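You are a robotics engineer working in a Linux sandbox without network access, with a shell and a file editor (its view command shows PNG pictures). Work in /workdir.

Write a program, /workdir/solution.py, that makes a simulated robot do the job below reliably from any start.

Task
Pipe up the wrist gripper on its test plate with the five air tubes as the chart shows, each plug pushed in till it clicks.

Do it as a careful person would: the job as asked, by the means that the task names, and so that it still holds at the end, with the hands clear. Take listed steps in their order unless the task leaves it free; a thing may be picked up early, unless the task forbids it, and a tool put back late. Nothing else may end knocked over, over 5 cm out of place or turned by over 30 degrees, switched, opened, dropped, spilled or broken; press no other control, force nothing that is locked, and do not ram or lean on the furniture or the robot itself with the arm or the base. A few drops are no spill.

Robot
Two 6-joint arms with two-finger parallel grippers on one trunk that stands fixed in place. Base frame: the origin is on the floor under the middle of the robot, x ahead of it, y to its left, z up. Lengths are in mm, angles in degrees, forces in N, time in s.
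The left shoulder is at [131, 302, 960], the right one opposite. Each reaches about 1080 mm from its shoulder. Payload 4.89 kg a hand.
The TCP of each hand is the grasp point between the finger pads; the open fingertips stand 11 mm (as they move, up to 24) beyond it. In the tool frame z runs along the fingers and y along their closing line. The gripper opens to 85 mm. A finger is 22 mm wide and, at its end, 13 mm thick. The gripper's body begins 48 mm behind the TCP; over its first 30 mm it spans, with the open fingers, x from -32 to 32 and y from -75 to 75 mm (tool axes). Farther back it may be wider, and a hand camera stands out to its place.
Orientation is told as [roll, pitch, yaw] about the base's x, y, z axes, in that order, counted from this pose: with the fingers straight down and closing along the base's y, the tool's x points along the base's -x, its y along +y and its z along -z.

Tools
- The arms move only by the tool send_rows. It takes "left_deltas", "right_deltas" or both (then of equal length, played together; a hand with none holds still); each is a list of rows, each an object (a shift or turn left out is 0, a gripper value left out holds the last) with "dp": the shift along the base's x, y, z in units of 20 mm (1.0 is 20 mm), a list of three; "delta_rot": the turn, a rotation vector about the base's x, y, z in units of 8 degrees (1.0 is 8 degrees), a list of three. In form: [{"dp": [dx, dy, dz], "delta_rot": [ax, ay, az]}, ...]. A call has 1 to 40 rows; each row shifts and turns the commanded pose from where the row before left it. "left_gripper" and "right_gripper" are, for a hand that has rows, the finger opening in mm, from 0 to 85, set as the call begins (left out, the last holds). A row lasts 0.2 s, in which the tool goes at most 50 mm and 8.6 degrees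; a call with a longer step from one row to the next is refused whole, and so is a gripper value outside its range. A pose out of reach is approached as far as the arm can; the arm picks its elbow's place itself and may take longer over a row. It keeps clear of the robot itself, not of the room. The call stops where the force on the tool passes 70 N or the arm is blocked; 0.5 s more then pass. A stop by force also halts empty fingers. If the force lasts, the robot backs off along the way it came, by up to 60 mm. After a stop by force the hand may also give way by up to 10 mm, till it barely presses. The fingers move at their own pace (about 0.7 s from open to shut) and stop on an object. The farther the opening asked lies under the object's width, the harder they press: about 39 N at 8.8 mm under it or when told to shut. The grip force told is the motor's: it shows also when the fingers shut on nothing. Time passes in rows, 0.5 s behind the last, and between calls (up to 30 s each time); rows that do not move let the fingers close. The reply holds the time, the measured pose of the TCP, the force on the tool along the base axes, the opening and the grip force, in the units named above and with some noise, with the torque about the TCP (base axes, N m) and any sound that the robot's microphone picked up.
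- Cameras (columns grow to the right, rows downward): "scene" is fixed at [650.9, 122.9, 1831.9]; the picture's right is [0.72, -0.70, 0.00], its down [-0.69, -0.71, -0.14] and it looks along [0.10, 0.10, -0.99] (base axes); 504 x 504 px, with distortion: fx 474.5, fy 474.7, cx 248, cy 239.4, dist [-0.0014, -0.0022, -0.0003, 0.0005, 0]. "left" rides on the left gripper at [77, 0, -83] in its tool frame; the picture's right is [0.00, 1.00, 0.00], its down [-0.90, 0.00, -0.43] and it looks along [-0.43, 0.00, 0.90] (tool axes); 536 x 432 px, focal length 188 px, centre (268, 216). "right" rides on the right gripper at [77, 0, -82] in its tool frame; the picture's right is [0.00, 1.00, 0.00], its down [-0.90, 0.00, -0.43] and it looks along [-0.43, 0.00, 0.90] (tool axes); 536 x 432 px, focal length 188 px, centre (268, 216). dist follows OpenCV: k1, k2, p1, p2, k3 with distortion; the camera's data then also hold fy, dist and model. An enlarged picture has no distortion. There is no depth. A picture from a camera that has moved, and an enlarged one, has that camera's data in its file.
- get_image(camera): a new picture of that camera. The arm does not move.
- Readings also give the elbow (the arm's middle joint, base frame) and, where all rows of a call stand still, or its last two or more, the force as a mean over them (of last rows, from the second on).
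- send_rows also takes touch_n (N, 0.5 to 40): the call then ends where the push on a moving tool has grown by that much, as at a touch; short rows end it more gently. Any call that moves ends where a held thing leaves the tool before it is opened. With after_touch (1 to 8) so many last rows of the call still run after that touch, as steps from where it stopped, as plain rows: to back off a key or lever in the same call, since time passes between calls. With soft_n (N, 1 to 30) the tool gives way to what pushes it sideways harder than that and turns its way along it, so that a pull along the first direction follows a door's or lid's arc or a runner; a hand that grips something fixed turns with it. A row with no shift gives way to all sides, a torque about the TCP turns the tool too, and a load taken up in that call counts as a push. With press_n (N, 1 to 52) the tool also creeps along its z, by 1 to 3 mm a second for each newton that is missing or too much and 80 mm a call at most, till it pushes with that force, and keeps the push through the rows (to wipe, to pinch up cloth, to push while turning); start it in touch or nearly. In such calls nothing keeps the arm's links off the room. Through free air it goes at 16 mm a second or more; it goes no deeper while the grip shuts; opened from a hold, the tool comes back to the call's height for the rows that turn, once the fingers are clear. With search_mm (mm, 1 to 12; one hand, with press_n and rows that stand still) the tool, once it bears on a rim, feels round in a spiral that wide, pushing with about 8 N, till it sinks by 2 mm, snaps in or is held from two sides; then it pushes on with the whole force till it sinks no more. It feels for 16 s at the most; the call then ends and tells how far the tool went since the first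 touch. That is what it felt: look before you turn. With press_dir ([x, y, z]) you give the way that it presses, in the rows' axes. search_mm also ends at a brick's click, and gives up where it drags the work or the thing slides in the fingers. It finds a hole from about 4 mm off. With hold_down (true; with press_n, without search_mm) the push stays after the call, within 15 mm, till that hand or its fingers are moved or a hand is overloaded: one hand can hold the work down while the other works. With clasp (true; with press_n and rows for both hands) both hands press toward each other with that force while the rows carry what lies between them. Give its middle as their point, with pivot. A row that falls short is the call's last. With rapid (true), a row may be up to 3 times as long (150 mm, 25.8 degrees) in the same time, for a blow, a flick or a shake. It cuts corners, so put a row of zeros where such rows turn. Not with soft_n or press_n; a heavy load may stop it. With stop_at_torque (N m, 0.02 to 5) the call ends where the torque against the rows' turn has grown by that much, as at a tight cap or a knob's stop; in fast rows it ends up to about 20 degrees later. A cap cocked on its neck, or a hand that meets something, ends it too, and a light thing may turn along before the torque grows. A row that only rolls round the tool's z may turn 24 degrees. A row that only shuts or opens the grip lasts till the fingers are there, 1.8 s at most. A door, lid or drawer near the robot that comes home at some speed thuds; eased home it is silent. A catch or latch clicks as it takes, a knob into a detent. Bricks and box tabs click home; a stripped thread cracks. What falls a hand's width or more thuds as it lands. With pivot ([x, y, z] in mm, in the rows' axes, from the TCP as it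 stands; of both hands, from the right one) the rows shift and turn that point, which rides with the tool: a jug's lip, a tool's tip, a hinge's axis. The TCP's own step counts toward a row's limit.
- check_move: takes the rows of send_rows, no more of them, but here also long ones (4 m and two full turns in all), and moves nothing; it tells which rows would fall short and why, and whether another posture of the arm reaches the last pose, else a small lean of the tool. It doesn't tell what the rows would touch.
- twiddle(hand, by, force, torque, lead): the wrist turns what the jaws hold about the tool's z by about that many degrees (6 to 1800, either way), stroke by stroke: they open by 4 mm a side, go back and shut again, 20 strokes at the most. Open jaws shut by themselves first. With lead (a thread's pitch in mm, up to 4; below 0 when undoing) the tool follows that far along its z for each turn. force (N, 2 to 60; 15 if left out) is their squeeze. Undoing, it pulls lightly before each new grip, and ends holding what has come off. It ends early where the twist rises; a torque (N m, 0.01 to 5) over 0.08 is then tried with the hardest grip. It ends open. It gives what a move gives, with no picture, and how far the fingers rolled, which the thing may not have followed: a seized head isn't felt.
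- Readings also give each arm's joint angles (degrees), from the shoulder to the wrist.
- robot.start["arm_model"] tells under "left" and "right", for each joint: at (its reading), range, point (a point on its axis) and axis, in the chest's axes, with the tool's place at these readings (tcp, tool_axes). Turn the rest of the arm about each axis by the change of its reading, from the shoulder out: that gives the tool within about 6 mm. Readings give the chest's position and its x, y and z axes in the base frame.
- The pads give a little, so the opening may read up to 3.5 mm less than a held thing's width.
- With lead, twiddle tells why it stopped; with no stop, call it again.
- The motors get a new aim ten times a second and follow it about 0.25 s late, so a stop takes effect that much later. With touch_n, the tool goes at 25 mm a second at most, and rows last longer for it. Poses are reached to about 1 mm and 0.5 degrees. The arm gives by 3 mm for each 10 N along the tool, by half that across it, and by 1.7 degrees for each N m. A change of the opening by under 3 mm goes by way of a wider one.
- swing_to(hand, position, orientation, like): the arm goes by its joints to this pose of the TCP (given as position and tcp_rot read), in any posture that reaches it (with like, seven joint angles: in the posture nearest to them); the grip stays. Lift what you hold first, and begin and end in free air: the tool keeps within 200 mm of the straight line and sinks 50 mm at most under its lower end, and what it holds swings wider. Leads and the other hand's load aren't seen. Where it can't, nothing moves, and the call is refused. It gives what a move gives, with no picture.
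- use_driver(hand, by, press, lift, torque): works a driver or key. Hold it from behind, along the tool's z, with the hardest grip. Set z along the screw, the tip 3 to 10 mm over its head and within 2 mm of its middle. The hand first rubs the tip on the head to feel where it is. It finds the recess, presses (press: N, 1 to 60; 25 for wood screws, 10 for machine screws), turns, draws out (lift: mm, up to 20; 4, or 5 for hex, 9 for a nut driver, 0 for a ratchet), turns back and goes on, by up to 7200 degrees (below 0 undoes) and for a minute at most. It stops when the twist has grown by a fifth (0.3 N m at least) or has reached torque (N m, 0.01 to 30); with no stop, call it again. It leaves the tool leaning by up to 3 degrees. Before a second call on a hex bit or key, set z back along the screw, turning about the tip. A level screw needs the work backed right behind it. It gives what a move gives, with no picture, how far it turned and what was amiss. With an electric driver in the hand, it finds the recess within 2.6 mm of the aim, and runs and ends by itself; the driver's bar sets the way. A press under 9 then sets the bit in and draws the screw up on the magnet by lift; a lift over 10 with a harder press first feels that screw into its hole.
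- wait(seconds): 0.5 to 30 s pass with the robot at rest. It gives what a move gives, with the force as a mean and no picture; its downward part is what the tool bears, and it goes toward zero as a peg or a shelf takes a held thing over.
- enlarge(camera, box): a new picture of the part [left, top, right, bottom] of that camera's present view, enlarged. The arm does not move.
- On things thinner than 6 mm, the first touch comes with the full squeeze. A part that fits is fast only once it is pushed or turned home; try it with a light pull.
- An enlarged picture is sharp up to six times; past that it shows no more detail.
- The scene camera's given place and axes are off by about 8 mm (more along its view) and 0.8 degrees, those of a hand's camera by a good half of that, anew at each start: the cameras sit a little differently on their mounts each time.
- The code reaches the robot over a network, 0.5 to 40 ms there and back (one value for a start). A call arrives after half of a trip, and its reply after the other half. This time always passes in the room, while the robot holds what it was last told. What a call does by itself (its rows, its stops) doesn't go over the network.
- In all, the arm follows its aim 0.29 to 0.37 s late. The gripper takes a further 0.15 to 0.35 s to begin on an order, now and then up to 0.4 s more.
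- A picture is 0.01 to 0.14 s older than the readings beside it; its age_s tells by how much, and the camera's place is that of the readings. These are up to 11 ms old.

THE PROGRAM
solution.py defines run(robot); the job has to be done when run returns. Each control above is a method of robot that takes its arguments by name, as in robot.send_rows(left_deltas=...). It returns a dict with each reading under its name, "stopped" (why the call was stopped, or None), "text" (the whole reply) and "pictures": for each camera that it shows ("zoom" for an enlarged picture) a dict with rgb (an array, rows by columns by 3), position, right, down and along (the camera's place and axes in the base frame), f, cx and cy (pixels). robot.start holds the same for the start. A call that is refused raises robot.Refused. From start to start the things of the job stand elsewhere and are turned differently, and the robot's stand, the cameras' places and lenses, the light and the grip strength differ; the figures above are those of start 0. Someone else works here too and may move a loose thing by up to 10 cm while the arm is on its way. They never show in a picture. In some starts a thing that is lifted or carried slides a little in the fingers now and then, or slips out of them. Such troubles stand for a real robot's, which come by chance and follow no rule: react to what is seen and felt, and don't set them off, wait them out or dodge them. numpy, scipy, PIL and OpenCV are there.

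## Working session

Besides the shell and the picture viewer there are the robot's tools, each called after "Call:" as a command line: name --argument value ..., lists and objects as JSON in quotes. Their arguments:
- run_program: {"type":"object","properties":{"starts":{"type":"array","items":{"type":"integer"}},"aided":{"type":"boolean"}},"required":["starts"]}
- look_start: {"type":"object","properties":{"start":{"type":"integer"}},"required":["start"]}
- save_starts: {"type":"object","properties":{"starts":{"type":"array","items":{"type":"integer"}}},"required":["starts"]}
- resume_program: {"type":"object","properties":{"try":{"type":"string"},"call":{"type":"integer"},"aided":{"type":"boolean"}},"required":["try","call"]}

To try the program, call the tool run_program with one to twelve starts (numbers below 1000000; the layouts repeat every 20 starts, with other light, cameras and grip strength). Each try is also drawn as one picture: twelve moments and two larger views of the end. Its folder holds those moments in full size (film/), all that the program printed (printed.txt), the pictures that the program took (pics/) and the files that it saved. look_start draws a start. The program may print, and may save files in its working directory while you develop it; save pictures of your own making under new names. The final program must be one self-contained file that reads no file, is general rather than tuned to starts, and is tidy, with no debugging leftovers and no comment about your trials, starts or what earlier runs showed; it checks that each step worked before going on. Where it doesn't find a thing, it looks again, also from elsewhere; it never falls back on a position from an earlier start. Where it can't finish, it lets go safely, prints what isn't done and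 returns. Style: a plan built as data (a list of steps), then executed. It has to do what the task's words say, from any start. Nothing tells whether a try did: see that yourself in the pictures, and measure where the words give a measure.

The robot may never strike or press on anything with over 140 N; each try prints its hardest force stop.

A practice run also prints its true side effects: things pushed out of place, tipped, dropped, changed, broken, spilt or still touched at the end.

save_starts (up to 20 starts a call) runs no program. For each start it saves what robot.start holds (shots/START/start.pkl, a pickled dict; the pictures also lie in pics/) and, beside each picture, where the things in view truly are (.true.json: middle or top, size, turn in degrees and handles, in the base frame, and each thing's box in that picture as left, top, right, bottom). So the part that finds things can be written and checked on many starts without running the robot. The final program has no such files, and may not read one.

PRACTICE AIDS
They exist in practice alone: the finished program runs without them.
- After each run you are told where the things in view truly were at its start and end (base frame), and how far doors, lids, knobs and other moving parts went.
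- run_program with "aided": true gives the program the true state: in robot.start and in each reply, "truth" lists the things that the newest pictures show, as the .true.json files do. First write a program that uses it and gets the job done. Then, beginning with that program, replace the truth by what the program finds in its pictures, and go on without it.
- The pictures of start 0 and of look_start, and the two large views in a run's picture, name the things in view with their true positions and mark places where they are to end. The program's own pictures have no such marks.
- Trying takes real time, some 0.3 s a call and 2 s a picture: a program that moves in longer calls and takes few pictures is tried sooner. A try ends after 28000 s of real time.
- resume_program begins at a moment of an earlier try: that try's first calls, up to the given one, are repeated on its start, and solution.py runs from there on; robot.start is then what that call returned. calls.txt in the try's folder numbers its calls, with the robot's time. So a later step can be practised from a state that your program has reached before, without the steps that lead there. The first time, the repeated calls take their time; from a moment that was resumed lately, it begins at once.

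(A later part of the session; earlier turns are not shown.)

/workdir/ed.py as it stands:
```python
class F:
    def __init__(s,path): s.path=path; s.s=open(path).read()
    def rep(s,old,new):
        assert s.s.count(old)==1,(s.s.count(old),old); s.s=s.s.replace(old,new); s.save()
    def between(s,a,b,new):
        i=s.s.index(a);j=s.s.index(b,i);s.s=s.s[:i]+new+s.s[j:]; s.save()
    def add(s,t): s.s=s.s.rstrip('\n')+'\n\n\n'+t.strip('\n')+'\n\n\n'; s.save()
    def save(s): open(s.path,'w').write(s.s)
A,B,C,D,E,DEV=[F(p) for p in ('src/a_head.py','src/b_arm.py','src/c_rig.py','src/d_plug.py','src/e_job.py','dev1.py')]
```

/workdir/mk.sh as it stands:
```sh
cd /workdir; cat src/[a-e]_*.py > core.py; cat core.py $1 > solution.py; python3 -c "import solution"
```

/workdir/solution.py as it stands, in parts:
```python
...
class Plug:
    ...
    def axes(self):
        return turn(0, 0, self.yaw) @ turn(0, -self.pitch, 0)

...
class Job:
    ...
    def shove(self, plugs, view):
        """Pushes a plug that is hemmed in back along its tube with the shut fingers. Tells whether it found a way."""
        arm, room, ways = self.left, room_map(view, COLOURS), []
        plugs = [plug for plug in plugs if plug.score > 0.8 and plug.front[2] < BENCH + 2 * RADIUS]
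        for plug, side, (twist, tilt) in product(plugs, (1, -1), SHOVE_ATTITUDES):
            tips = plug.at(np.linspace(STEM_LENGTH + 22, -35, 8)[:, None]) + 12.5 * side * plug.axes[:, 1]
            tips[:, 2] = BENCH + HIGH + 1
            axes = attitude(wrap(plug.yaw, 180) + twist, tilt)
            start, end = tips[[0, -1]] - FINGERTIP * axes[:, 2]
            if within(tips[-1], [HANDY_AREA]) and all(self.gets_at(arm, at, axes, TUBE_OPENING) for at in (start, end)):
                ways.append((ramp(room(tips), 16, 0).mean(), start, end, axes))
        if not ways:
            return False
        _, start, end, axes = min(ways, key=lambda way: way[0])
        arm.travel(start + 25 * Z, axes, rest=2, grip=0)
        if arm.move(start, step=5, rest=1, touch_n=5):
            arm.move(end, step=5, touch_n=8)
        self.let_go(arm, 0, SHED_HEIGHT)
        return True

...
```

Call:
run_program --starts '[2,4,9,12,14,16]' --aided true

```text
start 2: the program ran to its end; ended at 513 s after 325 calls; force stops 0; side effects: none; picture: runs/056_start2/film.png
truly, at the start (base frame, mm): blue air tube middle [689.0, 491.0, 743.0]; blue tube plug middle [765.0, 541.0, 747.0], turned -69.0 degrees; blue tube plug middle [779.0, 505.0, 747.0], turned -69.0 degrees; red air tube middle [836.0, 453.0, 743.0]; red tube plug middle [958.0, 483.0, 747.0], turned -85.0 degrees; red tube plug middle [961.0, 445.0, 747.0], turned -85.0 degrees; yellow air tube middle [762.0, 379.0, 743.0]; yellow tube plug middle [886.0, 401.0, 747.0], turned -89.0 degrees; yellow tube plug middle [887.0, 363.0, 747.0], turned -89.0 degrees; green air tube middle [857.0, -47.0, 743.0]; green tube plug middle [983.0, -13.0, 747.0], turned -83.0 degrees; green tube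 plug middle [988.0, -51.0, 747.0], turned -83.0 degrees; black air tube middle [708.0, -112.0, 743.0]; black tube plug middle [840.0, -87.0, 747.0], turned -88.0 degrees; black tube plug middle [844.0, -116.0, 747.0], turned -84.0 degrees; white element middle [725.0, -265.0, 776.0], turned -90.0 degrees
truly, at the end (base frame, mm): blue air tube middle [816.0, 241.0, 822.0]; blue tube plug middle [892.0, 228.0, 840.0], turned -90.0 degrees; blue tube plug middle [892.0, 286.0, 840.0], turned -90.0 degrees; red air tube middle [755.0, 208.0, 776.0]; red tube plug middle [892.0, 190.0, 840.0], turned -90.0 degrees; red tube plug middle [808.0, 134.0, 773.0], turned -90.0 degrees; yellow air tube middle [754.0, 168.0, 777.0]; yellow tube plug middle [892.0, 152.0, 840.0], turned -90.0 degrees; yellow tube plug middle [808.0, 92.0, 773.0], turned -90.0 degrees; green air tube middle [857.0, -47.0, 743.0]; green tube plug middle [983.0, -13.0, 747.0], turned -83.0 degrees; green tube plug middle [988.0, -51.0, 747.0], turned -83.0 degrees; black air tube middle [708.0, -112.0, 743.0]; black tube plug middle [840.0, -87.0, 747.0], turned -88.0 degrees; black tube plug middle [844.0, -116.0, 747.0], turned -84.0 degrees; air tube chart middle [1154.0, 180.0, 963.0], turned -90.0 degrees
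clicked ['A', 'AIR', 'B', 'P', 'RIGHT GRIP', 'RIGHT OPEN'] 512.8

start 4: the program ran to its end; ended at 554 s after 347 calls; force stops 0; side effects: none; picture: runs/056_start4/film.png
truly, at the start (base frame, mm): blue air tube middle [913.0, 458.0, 743.0]; blue tube plug middle [999.0, 488.0, 747.0], turned -83.0 degrees; blue tube plug middle [1004.0, 451.0, 747.0], turned -83.0 degrees; red air tube middle [639.0, 481.0, 742.0]; red tube plug middle [763.0, 463.0, 747.0], turned -107.0 degrees; red tube plug middle [752.0, 427.0, 747.0], turned -107.0 degrees; yellow air tube middle [822.0, 394.0, 743.0]; yellow tube plug middle [941.0, 433.0, 747.0], turned -80.0 degrees; yellow tube plug middle [948.0, 396.0, 747.0], turned -80.0 degrees; green air tube middle [858.0, -48.0, 743.0]; green tube plug middle [981.0, -5.0, 747.0], turned -79.0 degrees; green tube plug middle [988.0, -42.0, 747.0], turned -79.0 degrees; black air tube middle [749.0, -108.0, 743.0]; black tube plug middle [884.0, -104.0, 747.0], turned -97.0 degrees; black tube plug middle [880.0, -142.0, 747.0], turned -97.0 degrees; knurled collet nut middle [680.0, 704.0, 753.0], turned 180.0 degrees
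truly, at the end (base frame, mm): blue air tube middle [816.0, 238.0, 823.0]; blue tube plug middle [892.0, 228.0, 840.0], turned -90.0 degrees; blue tube plug middle [892.0, 286.0, 840.0], turned -91.0 degrees; red air tube middle [754.0, 208.0, 778.0]; red tube plug middle [892.0, 190.0, 840.0], turned -90.0 degrees; red tube plug middle [808.0, 134.0, 773.0], turned -90.0 degrees; yellow air tube middle [747.0, 155.0, 775.0]; yellow tube plug middle [892.0, 152.0, 840.0], turned -90.0 degrees; yellow tube plug middle [808.0, 92.0, 773.0], turned -90.0 degrees; green air tube middle [858.0, -48.0, 743.0]; green tube plug middle [981.0, -5.0, 747.0], turned -79.0 degrees; green tube plug middle [988.0, -42.0, 747.0], turned -79.0 degrees; black air tube middle [749.0, -108.0, 743.0]; black tube plug middle [884.0, -104.0, 747.0], turned -97.0 degrees; black tube plug middle [880.0, -142.0, 747.0], turned -97.0 degrees; air tube chart middle [1154.0, 180.0, 963.0], turned -90.0 degrees
[138s n10] Taking the yellow tube: the fingers met something on the way down.
clicked ['A', 'AIR', 'B', 'P', 'RIGHT GRIP', 'RIGHT OPEN'] 554.4

start 9: the program ran to its end; ended at 491 s after 318 calls; force stops 0; side effects: none; picture: runs/056_start9/film.png
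truly, at the start (base frame, mm): blue air tube middle [886.0, 549.0, 743.0]; blue tube plug middle [976.0, 534.0, 747.0], turned -111.0 degrees; blue tube plug middle [962.0, 499.0, 747.0], turned -111.0 degrees; red air tube middle [746.0, 460.0, 743.0]; red tube plug middle [871.0, 471.0, 747.0], turned -94.0 degrees; red tube plug middle [868.0, 433.0, 747.0], turned -94.0 degrees; yellow air tube middle [674.0, 319.0, 743.0]; yellow tube plug middle [774.0, 395.0, 747.0], turned -61.0 degrees; yellow tube plug middle [792.0, 362.0, 747.0], turned -61.0 degrees; green air tube middle [664.0, -35.0, 744.0]; green tube plug middle [791.0, -5.0, 747.0], turned -85.0 degrees; green tube plug middle [794.0, -42.0, 747.0], turned -85.0 degrees; black air tube middle [814.0, -49.0, 743.0]; black tube plug middle [949.0, -35.0, 747.0], turned -92.0 degrees; black tube plug middle [948.0, -73.0, 747.0], turned -92.0 degrees; white element middle [725.0, -265.0, 776.0], turned -90.0 degrees
truly, at the end (base frame, mm): blue air tube middle [814.0, 244.0, 821.0]; blue tube plug middle [892.0, 228.0, 840.0], turned -90.0 degrees; blue tube plug middle [892.0, 286.0, 840.0], turned -90.0 degrees; red air tube middle [754.0, 207.0, 776.0]; red tube plug middle [892.0, 190.0, 840.0], turned -90.0 degrees; red tube plug middle [808.0, 134.0, 773.0], turned -90.0 degrees; yellow air tube middle [754.0, 168.0, 776.0]; yellow tube plug middle [892.0, 152.0, 840.0], turned -90.0 degrees; yellow tube plug middle [808.0, 92.0, 773.0], turned -90.0 degrees; green air tube middle [664.0, -35.0, 744.0]; green tube plug middle [791.0, -5.0, 747.0], turned -85.0 degrees; green tube plug middle [794.0, -42.0, 747.0], turned -85.0 degrees; black air tube middle [814.0, -49.0, 743.0];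 black tube plug middle [949.0, -35.0, 747.0], turned -92.0 degrees; black tube plug middle [948.0, -73.0, 747.0], turned -92.0 degrees; air tube chart middle [1150.0, 183.0, 963.0], turned -92.0 degrees
[392s n29] Taking the blue tube: the fingers shut to 0.1 mm.
[417s n32] Taking the blue tube: the fingers shut to 0.0 mm.
clicked ['A', 'AIR', 'B', 'P', 'RIGHT GRIP', 'RIGHT OPEN'] 490.7

start 12: the program ran to its end; ended at 482 s after 309 calls; force stops 0; side effects: none; picture: runs/056_start12/film.png
truly, at the start (base frame, mm): blue air tube middle [929.0, 464.0, 743.0]; blue tube plug middle [1019.0, 467.0, 747.0], turned -100.0 degrees; blue tube plug middle [1013.0, 430.0, 747.0], turned -100.0 degrees; red air tube middle [675.0, 527.0, 743.0]; red tube plug middle [787.0, 470.0, 747.0], turned -126.0 degrees; red tube plug middle [765.0, 439.0, 747.0], turned -126.0 degrees; yellow air tube middle [778.0, 408.0, 743.0]; yellow tube plug middle [904.0, 425.0, 747.0], turned -96.0 degrees; yellow tube plug middle [900.0, 387.0, 747.0], turned -96.0 degrees; green air tube middle [649.0, -15.0, 743.0]; green tube plug middle [754.0, 62.0, 747.0], turned -62.0 degrees; green tube plug middle [772.0, 29.0, 747.0], turned -62.0 degrees; black air tube middle [831.0, -23.0, 743.0]; black tube plug middle [967.0, -44.0, 747.0], turned -121.0 degrees; black tube plug middle [947.0, -76.0, 747.0], turned -121.0 degrees; knurled collet nut middle [680.0, 704.0, 753.0], turned 180.0 degrees
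truly, at the end (base frame, mm): blue air tube middle [814.0, 270.0, 829.0]; blue tube plug middle [892.0, 228.0, 840.0], turned -88.0 degrees; red air tube middle [755.0, 208.0, 777.0]; red tube plug middle [892.0, 190.0, 840.0], turned -90.0 degrees; red tube plug middle [808.0, 134.0, 773.0], turned -90.0 degrees; yellow air tube middle [751.0, 162.0, 776.0]; yellow tube plug middle [892.0, 152.0, 840.0], turned -90.0 degrees; yellow tube plug middle [808.0, 92.0, 773.0], turned -90.0 degrees; green air tube middle [592.0, -75.0, 737.0]; green tube plug middle [696.0, 23.0, 747.0], turned -57.0 degrees; green tube plug middle [717.0, -66.0, 747.0], turned -63.0 degrees; black air tube middle [829.0, -28.0, 743.0]; black tube plug middle [965.0, -43.0, 747.0], turned -119.0 degrees; black tube plug middle [947.0, -76.0, 747.0], turned -121.0 degrees; air tube chart middle [1154.0, 184.0, 963.0], turned -90.0 degrees; star knob middle [745.0, -380.0, 887.0], turned -90.0 degrees
clicked ['A', 'AIR', 'B', 'P', 'RIGHT GRIP', 'RIGHT OPEN'] 482.4

start 14: the program ran to its end; ended at 557 s after 338 calls; force stops 0; side effects: none; picture: runs/056_start14/film.png
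truly, at the start (base frame, mm): blue air tube middle [915.0, 459.0, 743.0]; blue tube plug middle [983.0, 457.0, 747.0], turned -72.0 degrees; blue tube plug middle [994.0, 420.0, 747.0], turned -72.0 degrees; red air tube middle [739.0, 465.0, 743.0]; red tube plug middle [864.0, 478.0, 747.0], turned -93.0 degrees; red tube plug middle [862.0, 440.0, 747.0], turned -93.0 degrees; yellow air tube middle [721.0, 381.0, 743.0]; yellow tube plug middle [845.0, 404.0, 747.0], turned -88.0 degrees; yellow tube plug middle [846.0, 366.0, 747.0], turned -88.0 degrees; green air tube middle [637.0, 37.0, 742.0]; green tube plug middle [766.0, 56.0, 747.0], turned -90.0 degrees; green tube plug middle [766.0, 19.0, 747.0], turned -90.0 degrees; black air tube middle [756.0, -83.0, 743.0]; black tube plug middle [892.0, -78.0, 747.0], turned -96.0 degrees; black tube plug middle [888.0, -116.0, 747.0], turned -96.0 degrees; knurled collet nut middle [680.0, 704.0, 753.0], turned 180.0 degrees
truly, at the end (base frame, mm): blue air tube middle [817.0, 245.0, 863.0]; blue tube plug middle [892.0, 228.0, 840.0], turned -87.0 degrees; blue tube plug middle [891.0, 286.0, 840.0], turned -91.0 degrees; red air tube middle [756.0, 209.0, 778.0]; red tube plug middle [892.0, 190.0, 840.0], turned -90.0 degrees; red tube plug middle [808.0, 134.0, 773.0], turned -90.0 degrees; yellow air tube middle [756.0, 172.0, 780.0]; yellow tube plug middle [892.0, 152.0, 840.0], turned -90.0 degrees; yellow tube plug middle [808.0, 92.0, 773.0], turned -90.0 degrees; green air tube middle [637.0, 37.0, 742.0]; green tube plug middle [766.0, 56.0, 747.0], turned -90.0 degrees; green tube plug middle [766.0, 19.0, 747.0], turned -90.0 degrees; black air tube middle [756.0, -83.0, 743.0]; black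 tube plug middle [892.0, -78.0, 747.0], turned -96.0 degrees; black tube plug middle [888.0, -116.0, 747.0], turned -96.0 degrees; air tube chart middle [1154.0, 173.0, 963.0], turned -90.0 degrees
[187s n16] Taking the yellow tube: the hand does not get at the plug.
clicked ['A', 'AIR', 'B', 'P', 'RIGHT GRIP', 'RIGHT OPEN'] 556.7

start 16: the program ran to its end; ended at 634 s after 376 calls; force stops 0; side effects: none; picture: runs/056_start16/film.png
truly, at the start (base frame, mm): blue air tube middle [894.0, 384.0, 743.0]; blue tube plug middle [963.0, 446.0, 747.0], turned -59.0 degrees; blue tube plug middle [979.0, 411.0, 747.0], turned -59.0 degrees; red air tube middle [707.0, 497.0, 743.0]; red tube plug middle [829.0, 468.0, 747.0], turned -112.0 degrees; red tube plug middle [815.0, 433.0, 747.0], turned -112.0 degrees; yellow air tube middle [786.0, 358.0, 743.0]; yellow tube plug middle [898.0, 421.0, 747.0], turned -70.0 degrees; yellow tube plug middle [908.0, 378.0, 747.0], turned -69.0 degrees; green air tube middle [793.0, 4.0, 744.0]; green tube plug middle [924.0, 8.0, 747.0], turned -94.0 degrees; green tube plug middle [920.0, -17.0, 747.0], turned -91.0 degrees; black air tube middle [819.0, -59.0, 744.0]; black tube plug middle [949.0, -100.0, 747.0], turned -112.0 degrees; black tube plug middle [930.0, -134.0, 747.0], turned -119.0 degrees
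truly, at the end (base frame, mm): blue air tube middle [815.0, 311.0, 778.0]; blue tube plug middle [900.0, 368.0, 747.0], turned -77.0 degrees; blue tube plug middle [892.0, 286.0, 840.0], turned -90.0 degrees; red air tube middle [754.0, 207.0, 777.0]; red tube plug middle [892.0, 190.0, 840.0], turned -90.0 degrees; red tube plug middle [808.0, 134.0, 773.0], turned -90.0 degrees; yellow air tube middle [749.0, 162.0, 776.0]; yellow tube plug middle [892.0, 152.0, 840.0], turned -90.0 degrees; yellow tube plug middle [808.0, 92.0, 773.0], turned -90.0 degrees; green air tube middle [793.0, 4.0, 744.0]; green tube plug middle [924.0, 8.0, 747.0], turned -94.0 degrees; green tube plug middle [920.0, -17.0, 747.0], turned -91.0 degrees; black air tube middle [819.0, -59.0, 744.0]; black tube plug middle [949.0, -100.0, 747.0], turned -112.0 degrees; black tube plug middle [930.0, -134.0, 747.0], turned -119.0 degrees; star knob middle [745.0, -380.0, 887.0], turned -90.0 degrees
[75s n5] Taking the yellow tube: the hand does not get at the plug.
ABORT
clicked ['A', 'AIR', 'B', 'RIGHT GRIP', 'RIGHT OPEN'] 633.6
```

```bash
cd /workdir; for d in runs/056_*; do echo "== $d"; sed -n '/SET UP/,$p' $d/log.txt | sed '/^red A/,/SET UP A/{/SET UP A/!d}' | grep -v -E "held|course|push by|tube \[" | cut -c1-150 | head -34; done
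```

```text
== runs/056_start12
SET UP 191.0
   14 over (-37,211,-26,y60,s0.92) | true (-36,208,-26,y54)
   red (-49,215,-26,y53)
      SHOVE (-37,211,-26,y60,s0.92) True
   15 over (-58,149,-26,y60,s0.93) | true (-54,151,-26,y55)
   16 over (-55,154,-26,y60,s1.08) | true (-54,151,-26,y55)
   red (-50,213,-26,y54)
yellow B t 210.9 call 142
   17 over (-58,149,-26,y60,s0.96) | true (-54,151,-26,y55)
   18 over (-55,154,-26,y60,s1.09) | true (-54,151,-26,y55)
   19 close (-54.0,151.1,-26.0) y55 p0.0 | true (-54.1,151.3,-25.8) y55 p0.0 crowd 0.000
      take left lean 0 at [-62.9 138.4  -8.5] err [ 0.2 -0.5  0.2] w 14.1 slack 4.8
SET UP A 393.4
blue P t 393.4 call 261
   29 over (111,194,-26,y15,s1.14) | true (107,193,-26,y17)
      pull 0 None
      PART ['blue']
      pull 134 blue left cost 131 [-31.6 132.8 -31. ] -> [-37.8 115.7] twist 11 lift [  0.   0. 170.] plug (12,276,-31,y73)
      take left lean 0 at [-32.  133.   -8.9] err [-0.2  0.3  0.2] w 3.7 slack 1.5
   33 over (3,275,-26,y75,s1.11) | true (8,277,-26,y68)
   34 close (7.5,276.9,-26.0) y68 p0.0 | true (7.6,277.0,-25.8) y68 p0.0 crowd 0.005
      take left lean 0 at [  1.8 262.5  -8.5] err [0.6 0.5 0. ] w 13.8 slack 4.8
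== runs/056_start14
SET UP 156.6
   11 over (-52,221,-26,y60,s1.12) | true (-51,224,-26,y62)
   red (-35,210,-26,y55)
      SHOVE (-52,221,-26,y60,s1.12) True
   12 over (-58,197,-26,y60,s0.96) | true (-56,202,-26,y63)
   13 over (-56,201,-26,y60,s1.13) | true (-56,202,-26,y63)
   red (-37,193,-26,y53)
yellow B t 176.6 call 114
   14 over (-58,197,-26,y60,s1.02) | true (-56,202,-26,y63)
   15 over (-55,203,-26,y60,s1.11) | true (-56,202,-26,y63)
   16 close (-56.6,202.6,-26.0) y64 p0.0 | true (-56.0,202.4,-25.9) y63 p0.0 crowd 0.330
!! Taking the yellow tube: the hand does not get at the plug.
   17 over (-58,197,-26,y60,s1.07) | true (-56,202,-26,y63)
   18 over (-55,205,-26,y60,s1.12) | true (-56,202,-26,y63)
      HOOKED ['yellow', 'red']
      PART ['yellow', 'red']
      pull 3910 yellow left cost 957 [-119.6   97.5  -29. ] -> [-47.2 114. ] twist 0 lift [  0.   0. 170.] plug (39,219,-29,y50)
      take left lean 0 at [-119.6   97.5   -8.9] err [0.1 0.4 3.4] w 3.1 slack 3.5
   22 over (23,213,-26,y60,s0.96) | true (22,210,-26,y57)
   23 close (21.8,210.8,-26.0) y58 p0.0 | true (21.7,209.9,-25.9) y57 p0.0 crowd 0.127
      take left lean 0 at [ 13.6 197.6  -4.7] err [-0.1 -1.1  0.4] w 13.4 slack 1.0
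SET UP A 471.8
blue P t 471.8 call 290
   39 over (140,222,-26,y60,s1.11) | true (141,220,-26,y58)
      pull 0 None
      PART ['blue']
      pull 531 blue left cost 71 [ 47.4 192.5  -7. ] -> [-18.4 249. ] twist 7 lift [  0.   0. 170.] plug (88,194,-7,y-27)
      take left lean 0 at [ 47.7 193.   -8.9] err [-0.7  0.3  0.3] w 2.5 slack 25.5
      STOP 507.8 call 309 stopped in row 15 (left hand): the force on the tool changed by as much as was asked; the commanded pose now l
       heard: thud
   43 over (-40,289,-26,y120,s1.13) | true (-42,290,-26,y126)
   44 close (-42.5,289.7,-26.0) y126 p0.0 | true (-42.3,289.7,-25.9) y126 p0.0 crowd 0.000
      take left lean 0 at [-33.5 277.1  -8.5] err [ 0.1 -0.5 -0.1] w 14.0 slack 4.8
== runs/056_start16
SET UP 307.3
   22 over (-8,190,-26,y45,s1.09) | true (-9,192,-26,y50)
   red (-36,212,-26,y53)
      SHOVE (-8,190,-26,y45,s1.09) True
   23 over (-16,168,-26,y45,s1.15) | true (-18,169,-26,y48)
   24 over (-16,170,-26,y45,s1.14) | true (-18,169,-26,y48)
   red (-35,212,-26,y53)
yellow B t 327.1 call 189
   25 over (-17,167,-26,y45,s1.15) | true (-18,169,-26,y48)
   26 over (-17,167,-26,y45,s1.11) | true (-18,169,-26,y48)
      pull 874 yellow left cost 144 [-48.9 133.9 -31. ] -> [ 42.6 219.3] twist 6 lift [ 0.  0. 15.] plug (68,255,-26,y58)
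      take left lean 0 at [-48.9 133.9  -8.9] err [-0.4  0.8 -0. ] w 2.3 slack 1.5
   29 over (51,173,-26,y30,s1.07) | true (54,171,-26,y23)
      pull 829 yellow left cost 100 [-74.2 108.4 -31. ] -> [-43.3 162.9] twist 25 lift [ 0.  0. 15.] plug (89,219,-26,y24)
      take left lean 0 at [-74.2 108.4  -8.9] err [-1.   0.   0.5] w 3.1 slack 1.5
   32 over (60,179,-26,y30,s1.12) | true (60,178,-26,y27)
      pull 832 yellow left cost 41 [-23.9 137.8 -31. ] -> [-19.4 169.3] twist 45 lift [ 0.  0. 15.] plug (28,260,-26,y65)
      take left lean 0 at [-23.9 137.8  -8.9] err [ 0.1  0.5 -0. ] w 3.7 slack 1.5
   35 over (29,201,-26,y45,s1.09) | true (28,199,-26,y44)
   36 close (29.0,199.4,-26.0) y45 p0.0 | true (28.5,199.1,-26.0) y44 p0.0 crowd 0.001
      take left lean 0 at [ 17.9 188.5  -8.5] err [-0.   0.1  0.2] w 14.1 slack 4.8
SET UP A 629.4
blue P t 629.4 call 373
== runs/056_start2
SET UP 188.1
   13 over (-22,201,-26,y60,s1.09) | true (-19,201,-26,y55)
   red (-46,220,-26,y54)
      SHOVE (-22,201,-26,y60,s1.09) True
   14 over (-26,179,-26,y60,s1.19) | true (-25,181,-26,y60)
   15 over (-25,182,-26,y60,s1.18) | true (-25,181,-26,y60)
   red (-46,219,-26,y55)
yellow B t 208.3 call 135
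   16 over (-26,179,-26,y60,s1.20) | true (-25,181,-26,y60)
   17 over (-25,182,-26,y60,s1.18) | true (-25,181,-26,y60)
   18 close (-24.7,181.0,-26.0) y60 p0.0 | true (-24.8,181.3,-26.0) y60 p0.0 crowd 0.001
      take left lean 0 at [-32.5 167.6  -8.5] err [ 0.3 -0.1  0.2] w 14.0 slack 4.8
SET UP A 391.2
blue P t 391.2 call 256
   28 over (99,200,-26,y30,s1.08) | true (102,198,-26,y23)
      pull 0 None
      PART ['blue']
      pull 232 blue left cost 65 [-27.3 137.2 -29. ] -> [-53.  152.8] twist -2 lift [  0.   0. 170.] plug (73,237,-29,y34)
      take left lean 0 at [-27.  136.8  -8.9] err [ 0.2 -0.1  3.4] w 2.4 slack 3.5
   32 over (79,197,-26,y30,s1.13) | true (77,194,-26,y26)
      pull 667 blue left cost 164 [-45.8 105.  -21. ] -> [  8.4 176. ] twist 48 lift [ 0.  0. 15.] plug (114,214,-26,y8)
      take left lean 0 at [-45.4 105.3  -8.9] err [-0.4 -0.3  0.1] w 2.8 slack 11.5
   35 over (73,280,-26,y45,s1.11) | true (71,279,-26,y47)
   36 close (70.9,279.2,-26.0) y47 p0.0 | true (70.6,279.3,-26.0) y47 p0.0 crowd 0.000
      take left lean 0 at [ 60.2 267.9  -8.5] err [-0.4  0.3 -0.3] w 14.0 slack 4.8
== runs/056_start4
SET UP 209.5
   17 over (-40,213,-26,y60,s1.16) | true (-39,212,-26,y59)
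   red (-53,216,-26,y55)
      SHOVE (-40,213,-26,y60,s1.16) True
   18 over (-66,172,-26,y75,s1.09) | true (-63,171,-26,y69)
   19 over (-64,176,-26,y75,s1.10) | true (-63,171,-26,y69)
   red (-60,204,-26,y56)
yellow B t 229.9 call 151
   20 over (-66,172,-26,y75,s1.08) | true (-63,171,-26,y69)
   21 over (-66,172,-26,y75,s1.09) | true (-63,171,-26,y69)
   22 close (-63.1,171.2,-26.0) y70 p0.0 | true (-62.7,170.8,-25.6) y69 p0.0 crowd 0.106
      take left lean 0 at [-68.3 156.6  -4.7] err [-0.1  0.8  0.1] w 13.8 slack 1.0
      STOP 267.1 call 175 stopped in row 10 (left hand): the force on the tool changed by as much as was asked; the commanded pose now l
SET UP A 431.5
blue P t 431.5 call 272
   33 over (106,172,-26,y15,s1.03) | true (105,168,-26,y7)
      pull 0 None
      PART ['blue']
      pull 153 blue left cost 290 [-31.  137.6 -25. ] -> [-61.4 128.2] twist 7 lift [  0.   0. 170.] plug (66,211,-25,y33)
      STOP 448.8 call 286 stopped in row 6 (left hand): the force on the tool changed by as much as was asked; the commanded pose now li
      take left lean 0 at [-30.5 136.7  -8.9] err [-0.1 -0.   3.9] w 2.0 slack 7.5
      STOP 469.9 call 292 stopped in row 18 (left hand): the force on the tool changed by as much as was asked; the commanded pose now l
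   37 over (72,163,-26,y15,s1.08) | true (74,161,-26,y7)
      pull 761 blue left cost 51 [-50.9 133.1 -19. ] -> [-72.6 161.7] twist 23 lift [ 0.  0. 15.] plug (52,211,-26,y24)
      take left lean 0 at [-50.9 133.1  -8.9] err [0.2 0.6 0.4] w 2.8 slack 13.5
   40 over (20,223,-26,y60,s1.05) | true (22,222,-26,y55)
   41 close (22.1,221.5,-26.0) y56 p0.0 | true (22.1,221.7,-25.6) y55 p0.0 crowd 0.000
      take left lean 0 at [ 13.4 208.7  -8.5] err [0.6 0.5 0.5] w 13.6 slack 4.8
== runs/056_start9
SET UP 156.4
   10 over (-20,197,-26,y60,s1.06) | true (-19,196,-26,y54)
   red (-43,217,-26,y54)
      SHOVE (-20,197,-26,y60,s1.06) True
   11 over (-26,175,-26,y60,s1.07) | true (-26,174,-26,y55)
   12 over (-25,178,-26,y60,s1.10) | true (-26,174,-26,y55)
   red (-67,171,-26,y52)
yellow B t 176.8 call 115
   13 over (-28,173,-26,y60,s1.07) | true (-26,174,-26,y55)
   14 over (-26,175,-26,y60,s1.10) | true (-26,174,-26,y55)
   15 close (-25.5,173.8,-26.0) y56 p0.0 | true (-25.6,173.9,-25.8) y55 p0.0 crowd 0.012
      take left lean 0 at [-34.3 161.   -8.5] err [-0.6  0.4 -0.1] w 13.8 slack 4.8
SET UP A 365.4
blue P t 365.4 call 238
   26 over (78,192,-26,y30,s1.10) | true (82,191,-26,y24)
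      pull 0 None
      PART ['blue']
      pull 224 blue left cost 38 [-32.5 131.7 -23. ] -> [-42.5 131. ] twist 5 lift [  0.   0. 170.] plug (68,210,-23,y36)
      take left lean 0 at [-31.8 130.4  -8.9] err [-0.7  1.4  4.3] w 0.1 slack 9.5
!! Taking the blue tube: the fingers shut to 0.1 mm.
   30 over (78,193,-26,y30,s1.10) | true (80,192,-26,y23)
      pull 787 blue left cost 176 [-32.5 132.5 -21. ] -> [-65.  155.6] twist 48 lift [ 0.  0. 15.] plug (2,268,-26,y65)
      take left lean 0 at [-31.7 131.2  -8.9] err [-0.1 -0.2  3.9] w 0.0 slack 11.5
!! Taking the blue tube: the fingers shut to 0.0 mm.
   33 over (78,195,-26,y30,s1.14) | true (80,194,-26,y25)
      pull 758 blue left cost 228 [-48.2  99.   -9. ] -> [-31.5 146. ] twist 31 lift [ 0.  0. 15.] plug (99,205,-26,y16)
      take left lean 0 at [-48.2  99.   -8.9] err [0.7 0.2 5. ] w 3.3 slack 23.5
   36 over (70,254,-26,y45,s1.15) | true (69,253,-26,y44)
   37 close (69.4,252.7,-26.0) y44 p0.0 | true (69.4,253.0,-25.8) y44 p0.0 crowd 0.000
      take left lean 0 at [ 58.3 241.9  -8.5] err [ 0.  -0.7  0.1] w 13.4 slack 4.8
```

```bash
cd /workdir && python3 - <<'EOF'
from ed import *
E.rep('''[:, None]) + 12.5 * side * plug.axes[:, 1]''','''[:, None]) + 11 * side * plug.axes[:, 1]''')
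EOF
sh mk.sh; rm -f log.txt; awk 'length>120' solution.py; cp solution.py final_v3.txt; cp -r src src_v12; diff final_v2.txt solution.py; grep -n -i -E "pickle|open\(|truth|start [0-9]" solution.py; md5sum solution.py
```

```text
7a8
> from itertools import product
760a762
> SHOVE_ATTITUDES = ((0, 0), (90, 0), (-90, 0), (90, -12), (-90, -12))  # the hand's turn against the plug, and its lean
1101c1103
<             legs = [leg[:max(length // 2 - 1, 0 if ports else length - 5 - len(other))]
---
>             legs = [leg[:length // 2 + 3 if ports else max(length // 2 - 1, length - 5 - len(other))]
1171,1172c1173,1174
<         """Draws ways to lift a plugged-in tube so high that its free end hangs down and sheds a tube that is hooked
<         on, and rates them by where that end would come to lie."""
---
>         """Draws ways to lift a plugged-in tube so high that its free end hangs clear of the rig and sheds any tube
>         that is hooked on, and rates them by where that end would come to lie."""
1184,1185c1186,1187
<         for place in (course[indices], goals + leads):
<             costs[(np.linalg.norm(place + lifts - anchor, axis=1) > leash) | ~within(place, [WORK_AREA])] = np.inf
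---
>         for place, lift in ((course[indices], lifts), (goals + leads, lifts), (goals, 0)):
>             costs[(np.linalg.norm(place + lift - anchor, axis=1) > leash) | ~within(place, [WORK_AREA])] = np.inf
1293a1296,1315
>     def shove(self, plugs, view):
>         """Pushes a plug that is hemmed in back along its tube with the shut fingers. Tells whether it found a way."""
>         arm, room, ways = self.left, room_map(view, COLOURS), []
>         plugs = [plug for plug in plugs if plug.score > 0.8 and plug.front[2] < BENCH + 2 * RADIUS]
>         for plug, side, (twist, tilt) in product(plugs, (1, -1), SHOVE_ATTITUDES):
>             tips = plug.at(np.linspace(STEM_LENGTH + 22, -35, 8)[:, None]) + 11 * side * plug.axes[:, 1]
>             tips[:, 2] = BENCH + HIGH + 1
>             axes = attitude(wrap(plug.yaw, 180) + twist, tilt)
>             start, end = tips[[0, -1]] - FINGERTIP * axes[:, 2]
>             if within(tips[-1], [HANDY_AREA]) and all(self.gets_at(arm, at, axes, TUBE_OPENING) for at in (start, end)):
>                 ways.append((ramp(room(tips), 16, 0).mean(), start, end, axes))
>         if not ways:
>             return False
>         _, start, end, axes = min(ways, key=lambda way: way[0])
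>         arm.travel(start + 25 * Z, axes, rest=2, grip=0)
>         if arm.move(start, step=5, rest=1, touch_n=5):
>             arm.move(end, step=5, touch_n=8)
>         self.let_go(arm, 0, SHED_HEIGHT)
>         return True
> 
1351c1373,1375
<         return bool(covering or stuck) and self.drag(colour, {colour: course, **covering}, view, surcharge)
---
>         if (covering or stuck) and self.drag(colour, {colour: course, **covering}, view, surcharge):
>             return True
>         return bool(stuck and self.ports_of(colour)) and self.drag(colour, {colour: course}, view, parting=True)
1362a1387,1388
>                 elif not choosy and not options and attempt % 3 == 0 and self.shove(plugs, sighting.view):
>                     tried = []
1371a1398
>                     self.shove([plug for plug in plugs if not count_near(plug.front, phantoms, 15)], sighting.view)
7944aa6705201650e05c156893205279  solution.py
```

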